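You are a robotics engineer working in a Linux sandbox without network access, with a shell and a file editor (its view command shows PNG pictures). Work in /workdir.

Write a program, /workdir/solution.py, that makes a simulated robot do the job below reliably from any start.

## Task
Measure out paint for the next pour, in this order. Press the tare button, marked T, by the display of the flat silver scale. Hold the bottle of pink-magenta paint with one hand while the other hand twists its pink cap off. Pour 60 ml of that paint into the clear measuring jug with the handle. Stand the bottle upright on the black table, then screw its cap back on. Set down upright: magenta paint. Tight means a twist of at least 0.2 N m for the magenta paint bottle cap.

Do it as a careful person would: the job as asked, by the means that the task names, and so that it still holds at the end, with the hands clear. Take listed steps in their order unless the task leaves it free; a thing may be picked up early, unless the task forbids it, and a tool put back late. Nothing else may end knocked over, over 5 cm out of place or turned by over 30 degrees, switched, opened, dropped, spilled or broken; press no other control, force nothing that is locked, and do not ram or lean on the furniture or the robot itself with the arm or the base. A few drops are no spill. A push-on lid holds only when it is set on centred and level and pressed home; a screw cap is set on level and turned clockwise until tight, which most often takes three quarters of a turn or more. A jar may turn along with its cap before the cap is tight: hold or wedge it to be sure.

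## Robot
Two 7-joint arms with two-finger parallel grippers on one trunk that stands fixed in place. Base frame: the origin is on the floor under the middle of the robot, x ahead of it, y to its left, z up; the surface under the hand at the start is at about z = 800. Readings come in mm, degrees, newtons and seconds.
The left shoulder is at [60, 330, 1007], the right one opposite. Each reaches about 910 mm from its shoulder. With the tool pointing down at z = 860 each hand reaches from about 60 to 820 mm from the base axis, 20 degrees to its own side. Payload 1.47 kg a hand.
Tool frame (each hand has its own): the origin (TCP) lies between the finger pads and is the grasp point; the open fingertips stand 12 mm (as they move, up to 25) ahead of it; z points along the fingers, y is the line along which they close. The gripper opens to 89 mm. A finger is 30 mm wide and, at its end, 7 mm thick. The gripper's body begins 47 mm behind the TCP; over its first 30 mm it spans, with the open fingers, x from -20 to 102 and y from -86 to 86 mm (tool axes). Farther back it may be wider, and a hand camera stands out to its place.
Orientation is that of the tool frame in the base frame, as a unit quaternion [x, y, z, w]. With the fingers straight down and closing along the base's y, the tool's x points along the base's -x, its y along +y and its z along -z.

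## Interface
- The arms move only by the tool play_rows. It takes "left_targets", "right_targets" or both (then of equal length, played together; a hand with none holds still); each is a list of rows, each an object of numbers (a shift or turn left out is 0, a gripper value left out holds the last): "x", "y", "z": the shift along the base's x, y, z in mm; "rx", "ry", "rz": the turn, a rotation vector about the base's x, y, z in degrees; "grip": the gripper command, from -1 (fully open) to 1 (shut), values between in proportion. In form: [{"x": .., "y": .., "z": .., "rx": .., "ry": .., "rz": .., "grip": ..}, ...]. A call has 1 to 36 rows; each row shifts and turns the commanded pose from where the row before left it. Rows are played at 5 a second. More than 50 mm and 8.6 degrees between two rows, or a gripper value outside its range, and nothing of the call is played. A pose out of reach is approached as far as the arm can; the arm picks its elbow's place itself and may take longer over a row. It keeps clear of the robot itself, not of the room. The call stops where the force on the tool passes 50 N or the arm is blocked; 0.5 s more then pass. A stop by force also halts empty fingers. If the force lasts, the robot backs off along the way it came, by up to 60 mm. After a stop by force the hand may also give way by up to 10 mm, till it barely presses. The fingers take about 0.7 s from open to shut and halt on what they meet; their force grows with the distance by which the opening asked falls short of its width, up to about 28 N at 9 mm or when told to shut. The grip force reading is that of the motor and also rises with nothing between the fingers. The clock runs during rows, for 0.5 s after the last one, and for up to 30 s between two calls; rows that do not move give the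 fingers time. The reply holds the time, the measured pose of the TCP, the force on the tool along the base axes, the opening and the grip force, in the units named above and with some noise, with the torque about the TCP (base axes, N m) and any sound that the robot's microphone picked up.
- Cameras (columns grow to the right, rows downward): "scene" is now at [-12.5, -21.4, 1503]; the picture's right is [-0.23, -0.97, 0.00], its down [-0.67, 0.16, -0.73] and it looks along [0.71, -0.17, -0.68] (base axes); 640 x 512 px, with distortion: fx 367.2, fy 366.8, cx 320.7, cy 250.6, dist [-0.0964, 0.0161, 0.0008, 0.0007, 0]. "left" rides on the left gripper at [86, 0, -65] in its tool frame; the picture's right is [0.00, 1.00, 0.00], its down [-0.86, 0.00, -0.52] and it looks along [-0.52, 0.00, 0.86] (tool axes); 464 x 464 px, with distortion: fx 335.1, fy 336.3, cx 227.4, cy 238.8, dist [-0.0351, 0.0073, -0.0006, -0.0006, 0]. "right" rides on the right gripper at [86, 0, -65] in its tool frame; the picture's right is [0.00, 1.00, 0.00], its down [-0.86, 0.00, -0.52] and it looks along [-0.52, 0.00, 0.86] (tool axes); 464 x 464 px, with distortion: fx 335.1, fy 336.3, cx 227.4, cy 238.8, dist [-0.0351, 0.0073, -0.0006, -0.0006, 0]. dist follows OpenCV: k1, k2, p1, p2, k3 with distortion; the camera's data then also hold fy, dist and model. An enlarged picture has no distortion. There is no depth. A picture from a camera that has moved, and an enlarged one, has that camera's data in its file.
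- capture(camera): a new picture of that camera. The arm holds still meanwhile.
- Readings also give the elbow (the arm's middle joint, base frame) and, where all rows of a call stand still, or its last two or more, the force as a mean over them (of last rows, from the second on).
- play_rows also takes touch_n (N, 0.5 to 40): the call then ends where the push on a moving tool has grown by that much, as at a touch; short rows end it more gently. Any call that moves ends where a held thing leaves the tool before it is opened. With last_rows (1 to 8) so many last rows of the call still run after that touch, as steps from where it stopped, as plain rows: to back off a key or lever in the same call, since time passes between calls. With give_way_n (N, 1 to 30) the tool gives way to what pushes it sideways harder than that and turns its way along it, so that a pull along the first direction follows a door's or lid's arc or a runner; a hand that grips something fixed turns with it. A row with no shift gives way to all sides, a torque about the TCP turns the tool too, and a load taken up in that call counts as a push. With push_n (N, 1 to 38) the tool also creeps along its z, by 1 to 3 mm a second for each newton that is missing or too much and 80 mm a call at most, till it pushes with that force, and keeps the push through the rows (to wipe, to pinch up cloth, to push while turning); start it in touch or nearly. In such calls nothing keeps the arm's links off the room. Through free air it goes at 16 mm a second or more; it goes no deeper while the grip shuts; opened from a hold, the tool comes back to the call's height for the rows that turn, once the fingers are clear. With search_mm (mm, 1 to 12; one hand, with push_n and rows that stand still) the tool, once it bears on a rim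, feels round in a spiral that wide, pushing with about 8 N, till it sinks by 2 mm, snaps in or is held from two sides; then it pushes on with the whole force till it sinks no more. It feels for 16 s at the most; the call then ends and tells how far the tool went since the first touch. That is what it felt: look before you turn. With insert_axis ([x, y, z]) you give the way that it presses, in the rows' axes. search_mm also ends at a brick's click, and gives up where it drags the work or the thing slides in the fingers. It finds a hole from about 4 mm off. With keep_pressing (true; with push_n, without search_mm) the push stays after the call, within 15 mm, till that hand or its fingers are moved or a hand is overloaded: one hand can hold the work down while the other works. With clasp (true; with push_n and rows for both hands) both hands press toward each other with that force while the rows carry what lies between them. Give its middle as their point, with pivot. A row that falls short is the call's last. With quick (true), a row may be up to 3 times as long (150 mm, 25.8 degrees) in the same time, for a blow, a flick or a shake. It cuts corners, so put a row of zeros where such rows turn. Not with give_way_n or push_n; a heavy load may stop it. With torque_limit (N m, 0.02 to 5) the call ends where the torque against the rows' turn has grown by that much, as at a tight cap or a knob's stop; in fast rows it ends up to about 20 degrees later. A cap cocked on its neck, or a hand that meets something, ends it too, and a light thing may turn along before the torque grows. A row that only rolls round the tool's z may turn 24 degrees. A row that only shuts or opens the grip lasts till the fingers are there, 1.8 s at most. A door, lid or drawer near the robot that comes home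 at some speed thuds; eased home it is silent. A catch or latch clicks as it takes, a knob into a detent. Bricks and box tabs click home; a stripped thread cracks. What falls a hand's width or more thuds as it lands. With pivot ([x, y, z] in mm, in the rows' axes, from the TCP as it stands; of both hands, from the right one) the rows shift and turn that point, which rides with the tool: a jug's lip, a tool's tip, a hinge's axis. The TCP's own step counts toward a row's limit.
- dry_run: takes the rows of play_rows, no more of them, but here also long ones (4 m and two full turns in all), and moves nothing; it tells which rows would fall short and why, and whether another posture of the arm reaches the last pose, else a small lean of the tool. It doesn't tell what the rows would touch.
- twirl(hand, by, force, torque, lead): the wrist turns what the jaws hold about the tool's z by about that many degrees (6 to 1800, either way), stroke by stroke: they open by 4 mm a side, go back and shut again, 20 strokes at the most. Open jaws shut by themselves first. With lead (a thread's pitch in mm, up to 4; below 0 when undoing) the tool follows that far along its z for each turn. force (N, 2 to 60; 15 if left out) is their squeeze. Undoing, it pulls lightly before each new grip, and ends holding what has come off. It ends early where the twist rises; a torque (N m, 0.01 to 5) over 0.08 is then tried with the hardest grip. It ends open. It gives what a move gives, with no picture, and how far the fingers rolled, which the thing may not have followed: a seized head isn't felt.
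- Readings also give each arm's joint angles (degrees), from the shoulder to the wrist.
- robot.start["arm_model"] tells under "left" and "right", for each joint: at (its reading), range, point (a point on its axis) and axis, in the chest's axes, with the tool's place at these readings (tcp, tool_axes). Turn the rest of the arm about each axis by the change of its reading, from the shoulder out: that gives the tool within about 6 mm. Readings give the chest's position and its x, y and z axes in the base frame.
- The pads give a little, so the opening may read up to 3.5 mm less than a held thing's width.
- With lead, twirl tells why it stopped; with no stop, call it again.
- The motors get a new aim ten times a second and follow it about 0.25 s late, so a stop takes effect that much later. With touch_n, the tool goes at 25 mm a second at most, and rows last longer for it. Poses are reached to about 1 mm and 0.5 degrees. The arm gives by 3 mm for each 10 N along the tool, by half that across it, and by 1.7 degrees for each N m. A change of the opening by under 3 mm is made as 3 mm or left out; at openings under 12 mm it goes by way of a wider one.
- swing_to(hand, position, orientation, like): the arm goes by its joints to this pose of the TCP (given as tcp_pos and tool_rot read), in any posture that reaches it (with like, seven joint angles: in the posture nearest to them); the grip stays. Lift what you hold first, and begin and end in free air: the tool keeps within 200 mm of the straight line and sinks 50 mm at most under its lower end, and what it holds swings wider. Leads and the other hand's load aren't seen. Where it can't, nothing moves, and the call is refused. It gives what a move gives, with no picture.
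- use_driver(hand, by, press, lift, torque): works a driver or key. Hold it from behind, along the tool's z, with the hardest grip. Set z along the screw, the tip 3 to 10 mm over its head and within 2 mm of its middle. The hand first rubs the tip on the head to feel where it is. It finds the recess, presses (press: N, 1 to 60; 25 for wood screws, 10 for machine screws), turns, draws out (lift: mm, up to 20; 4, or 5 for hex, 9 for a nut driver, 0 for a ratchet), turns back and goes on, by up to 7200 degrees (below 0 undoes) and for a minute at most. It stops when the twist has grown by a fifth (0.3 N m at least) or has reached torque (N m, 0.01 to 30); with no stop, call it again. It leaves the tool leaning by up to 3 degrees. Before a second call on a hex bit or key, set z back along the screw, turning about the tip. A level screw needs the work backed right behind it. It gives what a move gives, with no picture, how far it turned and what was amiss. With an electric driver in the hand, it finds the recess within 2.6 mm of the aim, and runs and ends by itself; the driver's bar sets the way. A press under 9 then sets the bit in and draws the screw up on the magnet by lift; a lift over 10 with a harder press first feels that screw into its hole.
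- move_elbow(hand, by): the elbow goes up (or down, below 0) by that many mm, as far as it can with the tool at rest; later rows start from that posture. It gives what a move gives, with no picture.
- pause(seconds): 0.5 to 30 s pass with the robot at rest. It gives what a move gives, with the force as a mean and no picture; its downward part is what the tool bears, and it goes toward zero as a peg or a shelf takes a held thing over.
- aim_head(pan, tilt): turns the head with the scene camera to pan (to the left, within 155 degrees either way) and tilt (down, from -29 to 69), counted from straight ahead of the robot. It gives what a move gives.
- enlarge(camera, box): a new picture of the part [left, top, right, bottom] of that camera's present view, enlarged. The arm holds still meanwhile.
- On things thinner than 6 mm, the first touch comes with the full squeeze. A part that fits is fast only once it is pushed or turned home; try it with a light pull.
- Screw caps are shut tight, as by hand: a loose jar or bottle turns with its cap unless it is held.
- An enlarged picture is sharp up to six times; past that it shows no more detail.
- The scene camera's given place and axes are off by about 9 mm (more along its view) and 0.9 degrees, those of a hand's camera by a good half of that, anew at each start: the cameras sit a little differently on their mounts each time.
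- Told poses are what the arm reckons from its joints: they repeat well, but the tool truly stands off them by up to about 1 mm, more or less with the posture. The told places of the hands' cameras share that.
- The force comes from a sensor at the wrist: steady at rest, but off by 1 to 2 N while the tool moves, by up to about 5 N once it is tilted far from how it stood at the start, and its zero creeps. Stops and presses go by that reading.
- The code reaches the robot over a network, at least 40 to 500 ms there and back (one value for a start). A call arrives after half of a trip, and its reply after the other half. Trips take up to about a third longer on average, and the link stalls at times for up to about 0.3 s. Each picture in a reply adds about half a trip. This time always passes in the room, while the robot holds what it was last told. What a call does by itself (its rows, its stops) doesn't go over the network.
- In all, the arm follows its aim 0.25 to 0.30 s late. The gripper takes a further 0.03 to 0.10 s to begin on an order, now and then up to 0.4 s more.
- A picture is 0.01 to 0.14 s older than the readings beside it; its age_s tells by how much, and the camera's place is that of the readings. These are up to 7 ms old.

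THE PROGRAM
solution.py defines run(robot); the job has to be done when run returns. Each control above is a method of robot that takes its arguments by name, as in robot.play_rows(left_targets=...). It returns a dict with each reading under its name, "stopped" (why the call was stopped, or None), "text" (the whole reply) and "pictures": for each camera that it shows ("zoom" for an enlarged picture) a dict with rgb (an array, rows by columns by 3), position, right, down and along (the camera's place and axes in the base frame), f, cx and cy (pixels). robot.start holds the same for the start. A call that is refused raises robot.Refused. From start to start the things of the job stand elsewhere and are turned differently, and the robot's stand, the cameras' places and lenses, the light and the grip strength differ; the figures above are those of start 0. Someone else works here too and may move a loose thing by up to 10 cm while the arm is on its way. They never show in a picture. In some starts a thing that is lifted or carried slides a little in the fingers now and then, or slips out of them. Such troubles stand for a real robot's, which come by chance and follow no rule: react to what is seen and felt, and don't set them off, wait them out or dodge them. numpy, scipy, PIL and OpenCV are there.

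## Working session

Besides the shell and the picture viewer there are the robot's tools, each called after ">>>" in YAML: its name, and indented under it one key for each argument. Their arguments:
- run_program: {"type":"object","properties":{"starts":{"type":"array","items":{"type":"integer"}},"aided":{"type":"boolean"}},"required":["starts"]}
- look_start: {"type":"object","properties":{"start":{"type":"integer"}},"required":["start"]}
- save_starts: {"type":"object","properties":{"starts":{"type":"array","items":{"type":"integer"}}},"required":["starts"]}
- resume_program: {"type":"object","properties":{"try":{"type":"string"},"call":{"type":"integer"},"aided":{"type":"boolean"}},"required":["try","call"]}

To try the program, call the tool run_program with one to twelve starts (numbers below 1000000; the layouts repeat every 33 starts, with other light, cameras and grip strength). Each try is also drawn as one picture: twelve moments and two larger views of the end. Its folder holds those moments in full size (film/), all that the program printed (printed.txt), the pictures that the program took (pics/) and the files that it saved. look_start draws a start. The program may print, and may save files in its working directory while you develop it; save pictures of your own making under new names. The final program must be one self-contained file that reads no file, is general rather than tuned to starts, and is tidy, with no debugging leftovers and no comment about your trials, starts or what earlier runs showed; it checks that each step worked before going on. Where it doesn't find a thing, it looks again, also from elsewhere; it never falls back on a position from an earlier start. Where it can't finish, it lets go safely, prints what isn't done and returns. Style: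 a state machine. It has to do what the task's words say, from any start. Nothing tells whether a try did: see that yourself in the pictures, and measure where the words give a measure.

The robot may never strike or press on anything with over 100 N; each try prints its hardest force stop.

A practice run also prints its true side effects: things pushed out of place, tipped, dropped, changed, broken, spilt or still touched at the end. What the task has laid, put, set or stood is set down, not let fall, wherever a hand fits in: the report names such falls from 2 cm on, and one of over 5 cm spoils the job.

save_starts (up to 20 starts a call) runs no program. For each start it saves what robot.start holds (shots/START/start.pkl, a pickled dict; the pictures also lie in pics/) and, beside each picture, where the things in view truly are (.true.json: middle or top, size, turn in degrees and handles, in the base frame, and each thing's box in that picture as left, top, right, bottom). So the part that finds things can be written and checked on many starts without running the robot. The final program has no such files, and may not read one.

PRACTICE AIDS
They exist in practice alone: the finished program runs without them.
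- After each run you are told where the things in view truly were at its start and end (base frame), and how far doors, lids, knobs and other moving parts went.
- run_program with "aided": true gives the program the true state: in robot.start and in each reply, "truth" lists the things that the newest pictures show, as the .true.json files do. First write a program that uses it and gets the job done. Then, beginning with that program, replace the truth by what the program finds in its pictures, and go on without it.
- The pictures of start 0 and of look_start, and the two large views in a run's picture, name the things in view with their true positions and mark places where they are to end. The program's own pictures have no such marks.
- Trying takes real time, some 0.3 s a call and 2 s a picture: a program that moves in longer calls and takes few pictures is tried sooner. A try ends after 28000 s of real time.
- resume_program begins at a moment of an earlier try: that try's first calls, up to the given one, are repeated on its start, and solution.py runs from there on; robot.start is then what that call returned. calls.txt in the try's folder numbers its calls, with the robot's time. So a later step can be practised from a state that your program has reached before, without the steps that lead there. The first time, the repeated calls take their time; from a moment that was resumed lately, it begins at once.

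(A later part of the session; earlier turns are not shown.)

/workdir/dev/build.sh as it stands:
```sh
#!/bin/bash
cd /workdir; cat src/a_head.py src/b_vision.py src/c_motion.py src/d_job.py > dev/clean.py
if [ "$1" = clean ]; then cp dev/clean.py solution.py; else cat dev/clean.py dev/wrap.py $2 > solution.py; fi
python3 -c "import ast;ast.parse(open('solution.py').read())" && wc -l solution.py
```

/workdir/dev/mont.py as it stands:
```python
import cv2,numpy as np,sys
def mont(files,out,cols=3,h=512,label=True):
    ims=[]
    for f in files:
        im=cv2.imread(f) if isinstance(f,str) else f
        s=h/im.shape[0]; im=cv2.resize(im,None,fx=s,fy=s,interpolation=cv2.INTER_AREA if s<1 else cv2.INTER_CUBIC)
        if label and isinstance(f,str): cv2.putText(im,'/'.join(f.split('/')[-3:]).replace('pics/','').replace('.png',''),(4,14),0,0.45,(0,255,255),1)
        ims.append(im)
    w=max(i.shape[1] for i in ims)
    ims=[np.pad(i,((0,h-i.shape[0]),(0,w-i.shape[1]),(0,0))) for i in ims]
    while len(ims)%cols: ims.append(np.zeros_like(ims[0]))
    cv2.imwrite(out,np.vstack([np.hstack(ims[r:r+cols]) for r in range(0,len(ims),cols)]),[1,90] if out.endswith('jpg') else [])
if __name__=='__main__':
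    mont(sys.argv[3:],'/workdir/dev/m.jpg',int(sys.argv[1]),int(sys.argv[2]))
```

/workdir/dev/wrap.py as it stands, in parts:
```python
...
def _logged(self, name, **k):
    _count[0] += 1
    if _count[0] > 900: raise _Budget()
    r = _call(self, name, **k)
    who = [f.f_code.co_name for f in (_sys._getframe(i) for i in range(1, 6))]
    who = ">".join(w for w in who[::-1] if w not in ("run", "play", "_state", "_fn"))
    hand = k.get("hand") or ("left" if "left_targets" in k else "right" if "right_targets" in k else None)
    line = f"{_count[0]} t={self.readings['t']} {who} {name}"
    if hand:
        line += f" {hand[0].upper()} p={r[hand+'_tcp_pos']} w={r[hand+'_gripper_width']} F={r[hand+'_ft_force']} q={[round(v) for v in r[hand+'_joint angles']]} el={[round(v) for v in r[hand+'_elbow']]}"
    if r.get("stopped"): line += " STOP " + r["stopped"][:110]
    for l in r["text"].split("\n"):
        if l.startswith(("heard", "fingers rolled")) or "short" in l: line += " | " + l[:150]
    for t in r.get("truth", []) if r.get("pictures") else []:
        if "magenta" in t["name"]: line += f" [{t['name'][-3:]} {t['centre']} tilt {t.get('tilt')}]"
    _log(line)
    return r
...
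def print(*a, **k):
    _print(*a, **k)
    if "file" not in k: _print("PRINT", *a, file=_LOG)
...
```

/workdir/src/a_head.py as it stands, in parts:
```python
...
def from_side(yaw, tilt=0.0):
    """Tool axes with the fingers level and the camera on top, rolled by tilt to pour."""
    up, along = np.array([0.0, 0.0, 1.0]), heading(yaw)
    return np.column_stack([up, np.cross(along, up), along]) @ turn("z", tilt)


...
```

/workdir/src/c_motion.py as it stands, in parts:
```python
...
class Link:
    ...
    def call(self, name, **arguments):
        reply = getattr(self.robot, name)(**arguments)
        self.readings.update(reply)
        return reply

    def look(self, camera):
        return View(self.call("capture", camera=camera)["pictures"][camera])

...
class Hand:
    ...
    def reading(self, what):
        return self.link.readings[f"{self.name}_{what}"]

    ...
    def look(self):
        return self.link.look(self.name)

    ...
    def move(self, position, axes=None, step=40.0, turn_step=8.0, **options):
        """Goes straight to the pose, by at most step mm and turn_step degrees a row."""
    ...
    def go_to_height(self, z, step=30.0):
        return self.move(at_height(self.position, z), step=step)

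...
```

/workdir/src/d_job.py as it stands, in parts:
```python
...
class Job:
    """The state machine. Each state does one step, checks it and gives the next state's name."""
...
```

>>> run_program:
  starts: [0]
  aided: true

```text
start 0: the program ran to its end; ended at 376 s after 282 calls; force stops 0; side effects: spilled 17 ml or g; something was spilt; picture: runs/014_start0/film.png
truly, at the start (base frame, mm): scale tare button middle [394.0, -485.0, 819.0], slid to -0.0 (shut 0.0, open 2.0); magenta paint bottle middle [563.0, -130.0, 867.0], turned 144.0 degrees; measuring jug middle [498.0, -445.0, 890.0], turned -90.0 degrees; painting table middle [700.0, 400.0, 400.0], turned -90.0 degrees; aqua stirring stick middle [541.0, 62.0, 853.0], turned -107.0 degrees; magenta paint bottle cap middle [563.0, -130.0, 931.0], turned 144.0 degrees; aqua paint cup middle [545.0, 73.0, 840.0], turned -90.0 degrees; blue stirring stick middle [629.0, 117.0, 856.0], turned -35.0 degrees; blue paint cup middle [612.0, 124.0, 840.0], turned -90.0 degrees; painting spatula middle [581.0, 222.0, 810.0], turned -169.0 degrees; teal stirring stick middle [695.0, 73.0, 853.0], turned -77.0 degrees
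truly, at the end (base frame, mm): scale tare button middle [394.0, -485.0, 819.0], slid to -0.0 (shut 0.0, open 2.0); magenta paint bottle middle [364.0, 45.0, 867.0], turned 164.0 degrees; measuring jug middle [498.0, -445.0, 890.0], turned -90.0 degrees; painting table middle [700.0, 400.0, 400.0], turned -90.0 degrees; magenta paint bottle cap middle [329.0, 194.0, 807.0], turned 159.0 degrees; aqua stirring stick middle [541.0, 62.0, 853.0], turned -107.0 degrees; aqua paint cup middle [545.0, 73.0, 840.0], turned -90.0 degrees; painting spatula middle [581.0, 222.0, 810.0], turned -169.0 degrees; blue stirring stick middle [629.0, 117.0, 856.0], turned -35.0 degrees; blue paint cup middle [612.0, 124.0, 840.0], turned -90.0 degrees; teal stirring stick middle [695.0, 73.0, 853.0], turned -77.0 degrees; teal paint cup middle [693.0, 84.0, 840.0], turned -90.0 degrees; plastic paint spreader middle [670.0, -130.0, 804.0], turned -20.0 degrees
truly, parts that move: scale tare button slides from 0 (shut) to 2 (open) mm: -0 at the start, -0 to 0.9 on the way, -0 at the end; torch gas knob turns from 0 (shut) to 90 (open) degrees: 0 at the start, 0 to 0 on the way, 0 at the end; torch igniter slides from 0 (shut) to 5 (open) mm: -0 at the start, -0 to -0 on the way, -0 at the end
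The scale shows None g of paint.
centre bottle: the neck wasn't between the fingers
centre bottle: the neck wasn't between the fingers
centre bottle: the neck wasn't between the fingers
centre bottle: the neck wasn't between the fingers
centre bottle: the neck wasn't between the fingers
centre bottle: the neck wasn't between the fingers
centre bottle: it was tried too often
Not done: pour the paint; stand the bottle on the table; screw the cap back on
```

```bash
cd /workdir; cat > dev/lg.sh <<'E'
#!/bin/bash
# lg.sh RUN from to : compact log
sed -n "$2,$3p" /workdir/runs/$1/log.txt | sed -E 's/ el=\[[^]]*\]//; s/, /,/g; s/play_rows //; s/stopped in row/row/; s/the force on the tool changed by as much as was asked.*/touch/' | cut -c1-${4:-190}
E
chmod +x dev/lg.sh; grep -n "pour\|run_paint" runs/014_start0/log.txt | head -1; grep -n "centre_bottle" runs/014_start0/log.txt | head -1; n=$(grep -n "pour" runs/014_start0/log.txt | head -1 | cut -d: -f1); dev/lg.sh 014_start0 $((n-28)) $((n+125)) 150 | grep -v "enlarge$"
```

```text
116:94 t=162.8 pour>watch_scale>_logged aim_head
229:174 t=246.6 centre_bottle>move>_logged play_rows L p=[367.6, 23.6, 1120.1] w=59.5 F=[-0.1, 0.1, -0.3] q=[16, -9, 26, 100, 4, 87, 152] el=[55, 308, 1304]
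71 t=105.8 uncap>look>look>_logged capture [tle [369.0,24.0,868.0] tilt 0] [cap [369.0,24.0,931.0] tilt 0]
      cap_lower_edge -> [215. 215. 215. 215. 213. 212. 210. 206. 200.]
72 t=109.2 uncap>move>_logged L p=[369.6,25.4,1120.9] w=88.8 F=[0.3,0.0,-0.4] q=[38,-8,6,100,1,88,-106]
73 t=111.3 locate>move>_logged L p=[368.4,23.4,1009.0] w=88.8 F=[0.2,0.3,0.0] q=[38,-8,6,118,1,70,-106]
74 t=112.4 locate>face>_logged L p=[368.3,23.4,1009.2] w=88.8 F=[0.4,-0.1,-0.3] q=[39,-8,5,118,1,70,-126]
75 t=112.4 locate>look>look>_logged capture [tle [369.0,24.0,868.0] tilt 0] [cap [369.0,24.0,931.0] tilt 0]
      find_pink_disc -> [367.1  17.6 938. ]
76 t=114.2 locate>face>_logged L p=[368.4,23.4,1009.3] w=88.8 F=[0.2,0.2,-0.2] q=[36,-8,8,118,1,70,-81]
77 t=114.2 locate>look>look>_logged capture [tle [369.0,24.0,868.0] tilt 0] [cap [369.0,24.0,931.0] tilt 0]
      find_pink_disc -> [370.8  18.4 938. ]
78 t=115.8 locate>face>_logged L p=[368.6,23.5,1009.2] w=88.8 F=[-0.1,-0.1,-0.3] q=[33,-8,11,119,2,69,-37]
79 t=115.8 locate>look>look>_logged capture [tle [369.0,24.0,868.0] tilt 0] [cap [369.0,24.0,931.0] tilt 0]
      find_pink_disc -> [374.   22.6 938. ]
   LOCATE -> [367.9  23.5 938. ]
80 t=117.2 uncap>grasp_from_above>open>_logged L p=[368.5,23.5,1009.3] w=60.0 F=[-0.1,0.0,-0.3] q=[33,-8,11,119,2,69,-37]
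81 t=118.3 grasp_from_above>move_exactly>move>_logged L p=[368.1,23.4,982.4] w=60.0 F=[0.3,0.2,0.0] q=[33,-7,11,122,2,65,-37]
82 t=119.2 grasp_from_above>move_exactly>move>_logged L p=[368.1,23.5,984.0] w=60.0 F=[0.2,0.0,-0.3] q=[33,-7,11,122,2,65,-37]
83 t=120.2 grasp_from_above>move_exactly>move>_logged L p=[368.2,23.6,983.0] w=60.0 F=[0.1,0.1,-0.2] q=[33,-7,11,122,2,65,-37]
84 t=123.3 grasp_from_above>feel_towards>move>_logged L p=[367.8,23.0,949.4] w=60.0 F=[0.4,-0.1,0.0] q=[33,-6,12,126,2,60,-37]
85 t=123.3 uncap>grasp_from_above>look>look>_logged capture [tle [369.0,24.0,868.0] tilt 0] [cap [369.0,24.0,931.0] tilt 0]
86 t=125.4 uncap>grasp_from_above>shut>_logged L p=[368.8,23.4,950.2] w=37.5 F=[2.4,1.1,1.4] q=[33,-6,12,126,1,60,-36]
87 t=148.5 uncap>unscrew>twirl>_logged twirl L p=[368.0,24.2,959.1] w=37.5 F=[0.3,0.1,-0.2] q=[21,-7,23,125,3,61,152] STOP it has come off its thread 
88 t=151.0 unscrew>feel_towards>move>_logged L p=[368.4,24.2,984.2] w=37.5 F=[0.0,0.2,0.0] q=[20,-8,23,122,4,65,152]
89 t=153.3 lay_cap_down>move>_logged L p=[328.1,194.6,983.9] w=37.5 F=[0.1,0.1,-0.1] q=[16,-35,9,145,6,70,131]
90 t=155.2 lay_cap_down>move>_logged L p=[329.0,194.3,851.2] w=37.5 F=[-0.2,0.2,-0.3] q=[16,-23,12,160,7,42,132]
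91 t=157.6 set_down>feel_towards>move>_logged L p=[329.2,193.8,833.0] w=37.5 F=[0.1,0.0,0.4] q=[16,-20,12,161,7,38,132] STOP row 9 (left hand): touch
92 t=158.9 lay_cap_down>set_down>open>_logged L p=[329.2,193.8,833.0] w=59.5 F=[0.0,-0.1,-0.1] q=[16,-20,12,161,7,38,132]
93 t=161.6 lay_cap_down>go_to_height>move>_logged L p=[329.3,194.0,1119.9] w=59.5 F=[0.4,-0.3,-0.3] q=[14,-34,8,122,5,91,131]
94 t=162.8 pour>watch_scale>_logged aim_head
95 t=165.5 pour>go_to_height>move>_logged R p=[368.7,22.1,1040.7] w=51.5 F=[1.3,0.3,-3.0] q=[16,-4,2,142,96,84,-139]
96 t=170.0 pour>tip>move>_logged R p=[372.7,-444.6,1039.9] w=51.5 F=[1.5,0.9,-3.2] q=[-23,25,-32,107,50,138,-154]
97 t=170.0 pour>look_for_jug>enlarge>_logged enlarge [tle [372.0,-446.0,1002.0] tilt 12] [cap [329.0,194.0,807.0] tilt 0]
      find_jug -> [ 486.2 -426.5  963. ]
98 t=172.7 pour>tip>move>_logged R p=[400.6,-443.8,1040.3] w=51.5 F=[1.3,0.6,-3.1] q=[-20,28,-34,103,55,139,-127]
99 t=174.4 pour>tip>move>_logged R p=[427.6,-441.3,1039.9] w=51.5 F=[1.4,0.6,-3.0] q=[-18,31,-35,99,59,139,-104]
100 t=176.6 pour>weigh_at_rest>_logged pause
101 t=176.6 pour>weigh_at_rest>weigh>enlarge>_logged enlarge [tle [401.0,-444.0,1014.0] tilt 47] [cap [329.0,194.0,807.0] tilt 0]
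      read_display -> 0
102 t=179.0 pour>weigh_at_rest>_logged pause
103 t=179.0 pour>weigh_at_rest>weigh>enlarge>_logged enlarge [tle [401.0,-444.0,1014.0] tilt 47] [cap [329.0,194.0,807.0] tilt 0]
      read_display -> 0
104 t=181.4 pour>weigh_at_rest>_logged pause
105 t=181.4 pour>weigh_at_rest>weigh>enlarge>_logged enlarge [tle [401.0,-444.0,1014.0] tilt 47] [cap [329.0,194.0,807.0] tilt 0]
      read_display -> 0
106 t=182.6 run_paint>tip>move>_logged R p=[424.4,-440.9,1039.6] w=51.5 F=[1.7,0.4,-3.3] q=[-18,31,-36,99,59,140,-100]
107 t=182.6 pour>run_paint>weigh>enlarge>_logged enlarge [tle [396.0,-444.0,1016.0] tilt 51] [cap [329.0,194.0,807.0] tilt 0]
      read_display -> 0
108 t=183.8 run_paint>tip>move>_logged R p=[422.8,-441.4,1039.8] w=51.5 F=[1.3,0.3,-2.8] q=[-17,31,-38,100,59,140,-98]
109 t=183.8 pour>run_paint>weigh>enlarge>_logged enlarge [tle [393.0,-445.0,1017.0] tilt 54] [cap [329.0,194.0,807.0] tilt 0]
      read_display -> 0
110 t=184.9 run_paint>tip>move>_logged R p=[421.6,-442.2,1040.8] w=51.5 F=[1.6,0.5,-3.0] q=[-17,32,-38,99,59,141,-97]
111 t=184.9 pour>run_paint>weigh>enlarge>_logged enlarge [tle [391.0,-445.0,1019.0] tilt 55] [cap [329.0,194.0,807.0] tilt 0]
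      read_display -> 0
112 t=186.1 run_paint>tip>move>_logged R p=[420.3,-441.4,1039.5] w=51.5 F=[1.7,0.4,-3.0] q=[-16,31,-38,100,59,141,-94]
113 t=186.1 pour>run_paint>weigh>enlarge>_logged enlarge [tle [389.0,-444.0,1019.0] tilt 57] [cap [329.0,194.0,807.0] tilt 0]
      read_display -> 0
114 t=187.3 run_paint>tip>move>_logged R p=[419.9,-441.3,1040.5] w=51.5 F=[1.6,0.4,-3.1] q=[-16,31,-38,100,58,141,-93]
115 t=187.3 pour>run_paint>weigh>enlarge>_logged enlarge [tle [388.0,-445.0,1021.0] tilt 59] [cap [329.0,194.0,807.0] tilt 0]
      read_display -> 0
116 t=188.4 run_paint>tip>move>_logged R p=[418.1,-441.8,1039.7] w=51.5 F=[1.6,0.8,-2.8] q=[-16,31,-39,100,58,141,-91]
117 t=188.4 pour>run_paint>weigh>enlarge>_logged enlarge [tle [386.0,-445.0,1021.0] tilt 61] [cap [329.0,194.0,807.0] tilt 0]
      read_display -> 0
118 t=189.6 run_paint>tip>move>_logged R p=[418.3,-442.0,1040.0] w=51.5 F=[1.5,0.5,-3.0] q=[-16,32,-39,100,58,141,-89]
119 t=189.6 pour>run_paint>weigh>enlarge>_logged enlarge [tle [385.0,-446.0,1023.0] tilt 63] [cap [329.0,194.0,807.0] tilt 0]
      read_display -> 0
120 t=190.7 run_paint>tip>move>_logged R p=[416.2,-442.1,1039.6] w=51.5 F=[1.5,0.4,-3.2] q=[-16,31,-39,101,58,141,-88]
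121 t=190.7 pour>run_paint>weigh>enlarge>_logged enlarge [tle [383.0,-445.0,1023.0] tilt 65] [cap [329.0,194.0,807.0] tilt 0]
      read_display -> 0
122 t=191.9 run_paint>tip>move>_logged R p=[416.6,-441.7,1040.6] w=51.5 F=[1.5,0.5,-3.1] q=[-16,31,-39,100,58,141,-85]
123 t=191.9 pour>run_paint>weigh>enlarge>_logged enlarge [tle [382.0,-445.0,1026.0] tilt 67] [cap [329.0,194.0,807.0] tilt 0]
      read_display -> 0
124 t=193.1 run_paint>tip>move>_logged R p=[415.3,-442.2,1040.0] w=51.5 F=[1.6,0.7,-3.1] q=[-16,31,-40,100,58,141,-84]
125 t=193.1 pour>run_paint>weigh>enlarge>_logged enlarge [tle [381.0,-446.0,1026.0] tilt 69] [cap [329.0,194.0,807.0] tilt 0]
      read_display -> 0
126 t=194.2 run_paint>tip>move>_logged R p=[415.6,-442.3,1039.7] w=51.5 F=[1.4,0.2,-2.8] q=[-15,31,-40,101,58,141,-82]
127 t=194.2 pour>run_paint>weigh>enlarge>_logged enlarge [tle [380.0,-446.0,1027.0] tilt 71] [cap [329.0,194.0,807.0] tilt 0]
      read_display -> 0
128 t=195.3 run_paint>tip>move>_logged R p=[414.8,-442.0,1039.9] w=51.5 F=[1.6,0.5,-2.7] q=[-15,32,-40,101,58,142,-80]
129 t=195.3 pour>run_paint>weigh>enlarge>_logged enlarge [tle [379.0,-446.0,1029.0] tilt 73] [cap [329.0,194.0,807.0] tilt 0]
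      read_display -> 0
130 t=196.5 run_paint>tip>move>_logged R p=[414.9,-442.1,1040.4] w=51.5 F=[1.6,0.5,-2.9] q=[-15,32,-40,100,58,142,-78]
131 t=196.5 pour>run_paint>weigh>enlarge>_logged enlarge [tle [379.0,-446.0,1030.0] tilt 75] [cap [329.0,194.0,807.0] tilt 0]
      read_display -> 0
132 t=197.7 run_paint>tip>move>_logged R p=[413.7,-442.0,1039.9] w=51.5 F=[1.6,0.5,-3.1] q=[-15,32,-40,101,58,142,-76]
133 t=197.7 pour>run_paint>weigh>enlarge>_logged enlarge [tle [378.0,-446.0,1031.0] tilt 77] [cap [329.0,194.0,807.0] tilt 0]
      read_display -> 0
134 t=198.8 run_paint>tip>move>_logged R p=[415.0,-442.7,1039.4] w=51.5 F=[1.5,0.6,-3.3] q=[-15,32,-41,100,58,142,-74]
135 t=198.8 pour>run_paint>weigh>enlarge>_logged enlarge [tle [378.0,-446.0,1032.0] tilt 79] [cap [329.0,194.0,807.0] tilt 0]
      read_display -> 0
136 t=200.0 run_paint>tip>move>_logged R p=[414.0,-442.0,1040.1] w=51.5 F=[1.4,0.4,-3.1] q=[-14,32,-41,101,58,142,-72]
137 t=200.0 pour>run_paint>weigh>enlarge>_logged enlarge [tle [377.0,-446.0,1034.0] tilt 81] [cap [329.0,194.0,807.0] tilt 0]
      read_display -> 2
138 t=201.2 run_paint>tip>move>_logged R p=[414.1,-442.1,1039.8] w=51.5 F=[1.4,0.5,-2.9] q=[-14,32,-41,101,58,142,-71]
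139 t=201.2 pour>run_paint>weigh>enlarge>_logged enlarge [tle [377.0,-446.0,1034.0] tilt 81] [cap [329.0,194.0,807.0] tilt 0]
      read_display -> 6
140 t=202.3 run_paint>tip>move>_logged R p=[414.2,-442.2,1040.6] w=51.5 F=[1.4,0.5,-3.0] q=[-14,32,-41,101,58,142,-71]
141 t=202.3 pour>run_paint>weigh>enlarge>_logged enlarge [tle [377.0,-446.0,1035.0] tilt 82] [cap [329.0,194.0,807.0] tilt 0]
      read_display -> 10
142 t=203.7 run_paint>tip>move>_logged R p=[414.3,-442.3,1039.6] w=51.5 F=[1.3,0.3,-2.9] q=[-13,32,-43,101,59,142,-71]
143 t=203.7 pour>run_paint>weigh>enlarge>_logged enlarge [tle [377.0,-446.0,1035.0] tilt 83] [cap [329.0,194.0,807.0] tilt 0]
      read_display -> None
144 t=205.2 pour>tip>move>_logged R p=[416.4,-442.2,1040.3] w=51.5 F=[1.2,0.5,-3.3] q=[-15,32,-40,100,58,141,-85]
145 t=207.4 pour>weigh_at_rest>_logged pause
146 t=207.4 pour>weigh_at_rest>weigh>enlarge>_logged enlarge [tle [382.0,-446.0,1026.0] tilt 68] [cap [329.0,194.0,807.0] tilt 0]
      read_display -> None
147 t=209.8 pour>weigh_at_rest>_logged pause
148 t=209.8 pour>weigh_at_rest>weigh>enlarge>_logged enlarge [tle [382.0,-446.0,1026.0] tilt 68] [cap [329.0,194.0,807.0] tilt 0]
      read_display -> 4
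149 t=212.3 pour>weigh_at_rest>_logged pause
150 t=212.3 pour>weigh_at_rest>weigh>enlarge>_logged enlarge [tle [382.0,-446.0,1026.0] tilt 68] [cap [329.0,194.0,807.0] tilt 0]
      read_display -> 4
151 t=214.7 pour>weigh_at_rest>_logged pause
152 t=214.7 pour>weigh_at_rest>weigh>enlarge>_logged enlarge [tle [382.0,-446.0,1026.0] tilt 68] [cap [329.0,194.0,807.0] tilt 0]
      read_display -> 4
153 t=216.2 run_paint>tip>move>_logged R p=[414.0,-442.4,1040.2] w=51.5 F=[1.6,0.4,-3.0] q=[-14,32,-41,100,58,142,-73]
154 t=216.2 pour>run_paint>weigh>enlarge>_logged enlarge [tle [377.0,-446.0,1034.0] tilt 80] [cap [329.0,194.0,807.0] tilt 0]
      read_display -> 18
155 t=217.4 run_paint>tip>move>_logged R p=[414.0,-442.3,1039.3] w=51.5 F=[1.4,0.7,-2.7] q=[-14,32,-41,100,58,142,-71]
156 t=217.4 pour>run_paint>weigh>enlarge>_logged enlarge [tle [377.0,-446.0,1034.0] tilt 82] [cap [329.0,194.0,807.0] tilt 0]
      read_display -> None
157 t=218.9 pour>tip>move>_logged R p=[416.7,-441.6,1040.3] w=51.5 F=[1.6,0.6,-2.8] q=[-15,31,-40,100,58,141,-85]
158 t=221.1 pour>weigh_at_rest>_logged pause
159 t=221.1 pour>weigh_at_rest>weigh>enlarge>_logged enlarge [tle [383.0,-445.0,1026.0] tilt 67] [cap [329.0,194.0,807.0] tilt 0]
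      read_display -> None
160 t=223.5 pour>weigh_at_rest>_logged pause
161 t=223.5 pour>weigh_at_rest>weigh>enlarge>_logged enlarge [tle [383.0,-445.0,1026.0] tilt 67] [cap [329.0,194.0,807.0] tilt 0]
      read_display -> None
162 t=226.0 pour>weigh_at_rest>_logged pause
163 t=226.0 pour>weigh_at_rest>weigh>enlarge>_logged enlarge [tle [383.0,-445.0,1026.0] tilt 67] [cap [329.0,194.0,807.0] tilt 0]
      read_display -> None
164 t=227.8 pour>tip>move>_logged R p=[427.3,-441.1,1040.3] w=51.5 F=[1.5,0.5,-2.9] q=[-18,31,-36,99,60,140,-104]
165 t=229.2 pour>tip>move>_logged R p=[400.3,-443.3,1039.8] w=51.5 F=[1.5,0.4,-2.8] q=[-21,28,-33,103,54,139,-126]
166 t=230.9 pour>tip>move>_logged R p=[372.7,-446.1,1039.7] w=51.5 F=[1.5,0.2,-2.7] q=[-24,24,-32,107,50,138,-153]
PRINT The scale shows None g of paint.
167 t=231.8 stand_bottle>move>_logged R p=[372.8,-446.3,1040.2] w=51.5 F=[1.0,-0.5,-2.5] q=[-24,24,-32,107,50,138,-154]
168 t=236.3 stand_bottle>move>_logged R p=[368.4,23.5,1040.0] w=51.5 F=[1.7,0.4,-2.7] q=[15,-4,3,142,97,84,-139]
169 t=238.5 stand_bottle>go_to_height>move>_logged R p=[368.9,23.3,913.1] w=51.5 F=[1.6,0.7,-3.0] q=[17,17,1,140,98,86,-158]
170 t=240.0 set_down>feel_towards>move>_logged R p=[368.5,23.6,908.4] w=51.5 F=[1.4,0.5,-1.0] q=[17,18,1,140,98,86,-158] STOP row 4 (right hand): touc
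171 t=241.3 stand_bottle>set_down>open>_logged R p=[368.6,23.6,908.4] w=88.8 F=[1.6,0.5,-0.7] q=[17,18,1,140,98,86,-158]
172 t=242.9 stand_bottle>move>_logged R p=[379.6,-37.2,908.8] w=88.8 F=[1.6,0.7,-0.8] q=[12,18,-4,141,88,92,-158]
173 t=244.1 stand_bottle>move>_logged R p=[380.8,-37.0,858.2] w=88.8 F=[1.4,0.6,-1.0] q=[11,28,-3,137,89,92,-165]
174 t=246.6 centre_bottle>move>_logged L p=[367.6,23.6,1120.1] w=59.5 F=[-0.1,0.1,-0.3] q=[16,-9,26,100,4,87,152]
175 t=248.1 locate>move>_logged L p=[367.7,24.2,1009.1] w=59.5 F=[0.2,0.1,-0.2] q=[16,-9,27,119,4,69,151]
176 t=251.3 locate>face>_logged L p=[368.0,24.1,1009.7] w=59.5 F=[0.0,0.0,-0.1] q=[29,-8,15,119,2,70,-38]
177 t=251.3 locate>look>look>_logged capture [tle [364.0,45.0,867.0] tilt 0] [cap [329.0,194.0,807.0] tilt 0]
      find_pink_disc -> [340.6 154.4 855. ]
178 t=253.9 locate>move>_logged L p=[341.1,153.3,1010.1] w=59.5 F=[0.1,-0.1,-0.4] q=[27,-28,4,136,2,72,-50]
179 t=253.9 locate>look>look>_logged capture [tle [364.0,45.0,867.0] tilt 0] [cap [329.0,194.0,807.0] tilt 0]
      find_pink_disc -> [337.1 169.5 855. ]
180 t=255.5 locate>face>_logged L p=[341.0,153.1,1010.4] w=59.5 F=[-0.1,-0.1,0.0] q=[36,-29,-3,136,-2,72,-91]
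181 t=255.5 locate>look>look>_logged capture [tle [364.0,45.0,867.0] tilt 0] [cap [329.0,194.0,807.0] tilt 0]
      find_pink_disc -> [322.  169.1 855. ]
182 t=257.1 locate>face>_logged L p=[341.0,153.1,1010.3] w=59.5 F=[0.1,-0.2,-0.1] q=[45,-29,-11,136,-5,72,-132]
183 t=257.1 locate>look>look>_logged capture [tle [364.0,45.0,867.0] tilt 0] [cap [329.0,194.0,807.0] tilt 0]
```

View /workdir/runs/014_start0/film.png

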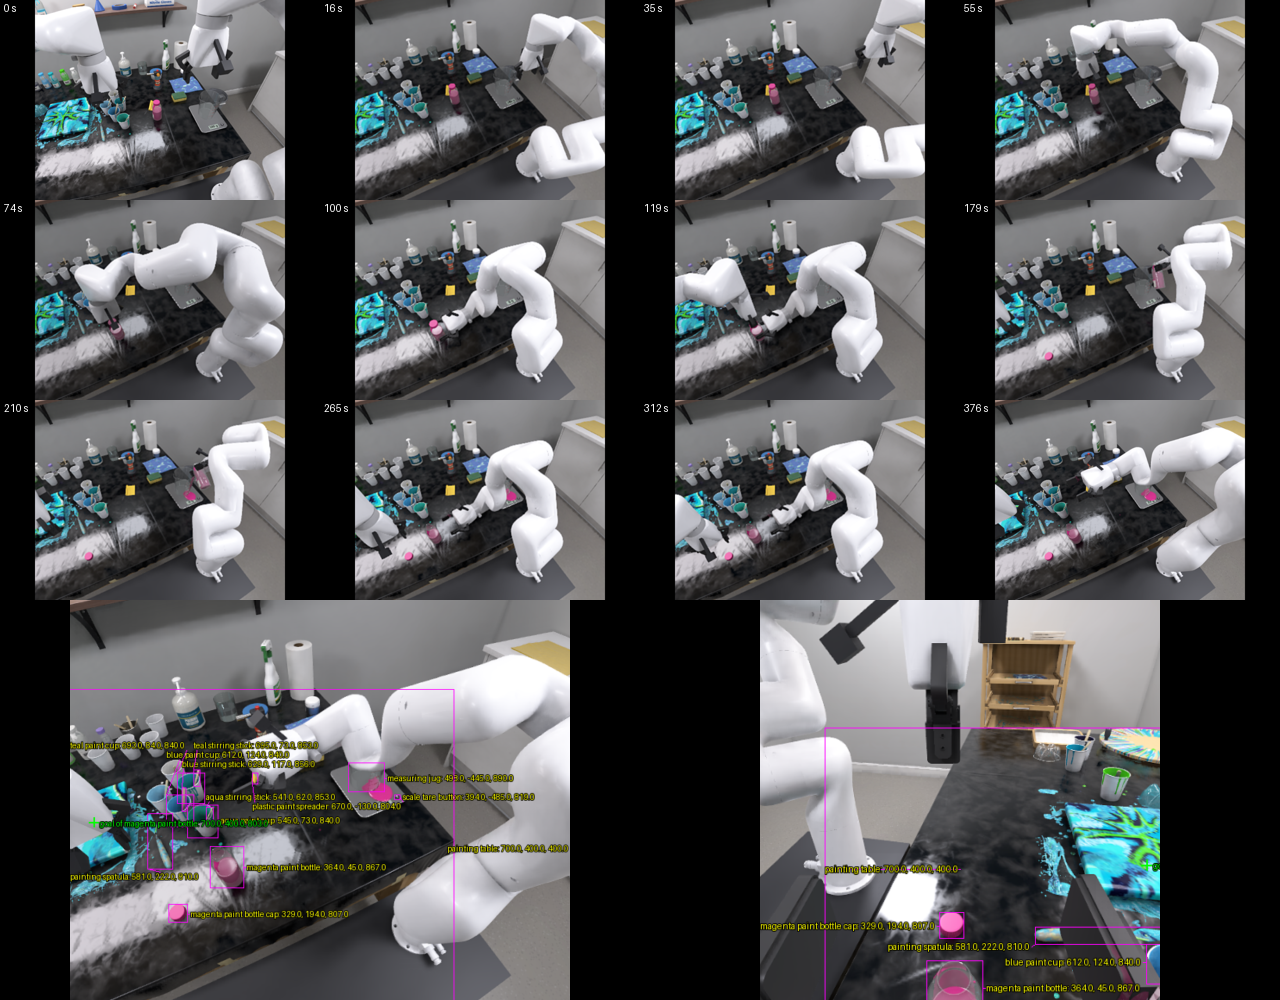

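```bash
cd /workdir; sed -i 's/for t in r.get("truth", \[\]) if r.get("pictures") else \[\]:/for t in r.get("truth", []):/' dev/wrap.py
cat > dev/x1.py <<'E'
def run(robot):
    j=Job(robot); h=j.right
    h.look()
    def rep():
        t=[t for t in j.link.readings['truth'] if t['name']=='magenta paint bottle']
        if t: print(j.link.readings['t'],h.position,(np.array(t[0]['centre'])-h.position)@h.axes,t[0]['tilt'],h.reading('gripper_width'),h.reading('grasp_force'))
    rep()
    for z in (870,900,940,990,1040):
        h.go_to_height(z,step=20); rep()
    h.look()
    for y in (-50,-130,-210,-290,-370,-445):
        h.move((372,y,1040),from_side(95),step=25); rep(); h.look()
    for k in range(6):
        j.link.call('pause',seconds=2); rep()
    for t in (15,30,45):
        h.move((372,-445,1060),from_side(95,t),step=25); rep(); h.look()
    j.link.look('scene')
E
dev/build.sh dev dev/x1.py; sed -n 92,97p runs/014_start0/calls.txt
```

```text
996 solution.py
92 158.9 s play_rows
93 161.6 s play_rows
94 162.8 s aim_head
95 165.5 s play_rows
96 170.0 s play_rows
97 170.1 s enlarge
```

>>> resume_program:
  try: "014_start0"
  call: 94
  aided: true

```text
start 0: the program ran to its end; ended at 200 s after 32 calls; force stops 0; side effects: bottle magenta tipped; bottle magenta is still touched; picture: runs/015_start0/film.png
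truly, at the start (base frame, mm): scale tare button middle [394.0, -485.0, 819.0], slid to -0.0 (shut 0.0, open 2.0); magenta paint bottle middle [563.0, -130.0, 867.0], turned 144.0 degrees; measuring jug middle [498.0, -445.0, 890.0], turned -90.0 degrees; painting table middle [700.0, 400.0, 400.0], turned -90.0 degrees; aqua stirring stick middle [541.0, 62.0, 853.0], turned -107.0 degrees; magenta paint bottle cap middle [563.0, -130.0, 931.0], turned 144.0 degrees; aqua paint cup middle [545.0, 73.0, 840.0], turned -90.0 degrees; blue stirring stick middle [629.0, 117.0, 856.0], turned -35.0 degrees; blue paint cup middle [612.0, 124.0, 840.0], turned -90.0 degrees; painting spatula middle [581.0, 222.0, 810.0], turned -169.0 degrees; teal stirring stick middle [695.0, 73.0, 853.0], turned -77.0 degrees
truly, at the end (base frame, mm): scale tare button middle [394.0, -485.0, 819.0], slid to -0.0 (shut 0.0, open 2.0); magenta paint bottle middle [352.0, -448.0, 1040.0], turned 122.0 degrees; measuring jug middle [498.0, -445.0, 890.0], turned -90.0 degrees; painting table middle [700.0, 400.0, 400.0], turned -90.0 degrees; scale middle [480.0, -430.0, 809.0], turned -90.0 degrees; magenta paint bottle cap middle [329.0, 194.0, 807.0], turned 159.0 degrees; painting spatula middle [581.0, 222.0, 810.0], turned -169.0 degrees; aqua stirring stick middle [541.0, 62.0, 853.0], turned -107.0 degrees; aqua paint cup middle [545.0, 73.0, 840.0], turned -90.0 degrees; blue paint cup middle [612.0, 124.0, 840.0], turned -90.0 degrees; blue stirring stick middle [629.0, 117.0, 856.0], turned -35.0 degrees; sponge middle [696.0, -320.0, 816.0]; pale blue stirring stick middle [689.0, 167.0, 853.0], turned -66.0 degrees
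truly, parts that move: scale tare button slides from 0 (shut) to 2 (open) mm: -0 at the start, -0 to 0.9 on the way, -0 at the end; torch gas knob turns from 0 (shut) to 90 (open) degrees: 0 at the start, 0 to 0 on the way, 0 at the end; torch igniter slides from 0 (shut) to 5 (open) mm: -0 at the start, -0 to -0 on the way, -0 at the end
162.8 [369.2  22.4 859.1] [8.9 0.1 1.6] 0 51.5 27.5
163.9 [368.7  22.1 869.3] [ 8.7 -0.4  2. ] 0 51.5 27.1
165.0 [368.4  22.5 900.6] [-28.6   0.3  -1.6] 15 52.0 27.9
166.1 [368.6  22.2 939.9] [-28.9   0.2  -1.2] 14 51.5 27.3
167.4 [368.8  22.3 990.5] [-29.5  -0.   -1.3] 15 51.5 27.6
168.7 [ 369.1   21.9 1039.5] [-28.5  -0.3  -0.9] 15 51.5 27.8
170.3 [ 371.4  -49.6 1040. ] [-29.   -0.5  -1.2] 14 51.5 27.6
172.0 [ 372.9 -130.  1041.1] [-29.1  -0.   -1. ] 15 51.5 28.3
173.8 [ 371.4 -210.4 1039. ] [-29.    0.5  -1.6] 15 51.5 26.6
175.7 [ 372.8 -290.2 1039.6] [-28.6   0.1  -0.8] 15 51.5 27.6
177.5 [ 372.4 -370.1 1040.5] [-29.5  -0.5  -0.9] 15 51.5 27.6
179.1 [ 371.5 -444.8 1040. ] [-29.    0.3  -1.2] 15 51.5 27.3
182.0 [ 371.4 -444.5 1039.7] [-28.7   0.6  -0.5] 15 51.5 27.3
184.7 [ 371.4 -444.5 1039.7] [-28.7   0.6  -0.5] 15 51.5 27.5
187.3 [ 371.4 -444.5 1039.7] [-28.7   0.6  -0.5] 15 51.5 26.6
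189.9 [ 371.4 -444.5 1039.7] [-28.7   0.6  -0.5] 15 51.5 27.8
192.6 [ 371.4 -444.5 1039.7] [-28.7   0.6  -0.5] 15 51.5 27.8
195.3 [ 371.4 -444.5 1039.7] [-28.7   0.6  -0.5] 15 51.5 27.3
196.4 [ 372.4 -445.1 1059.4] [-28.4  -0.2  -1.3] 21 51.5 27.4
197.8 [ 372.  -445.1 1060.4] [-29.1   0.4  -0.6] 33 51.5 27.2
199.2 [ 371.9 -444.9 1060.3] [-28.6   0.3  -1.4] 47 51.5 27.9
```

```bash
cd /workdir; ls runs/015_start0/pics/*.png | tr '\n' ' ' | sed 's#runs/015_start0/pics/##g'; python3 dev/mont.py 4 464 $(ls runs/015_start0/pics/*right.png | sed -n '1p;2p;4p;6p;8p;9p;10p;11p')
```

```text
117_right.png 124_right.png 126_right.png 128_right.png 130_right.png 133_right.png 135_right.png 137_right.png 146_right.png 149_right.png 151_right.png 152_scene.png 
```

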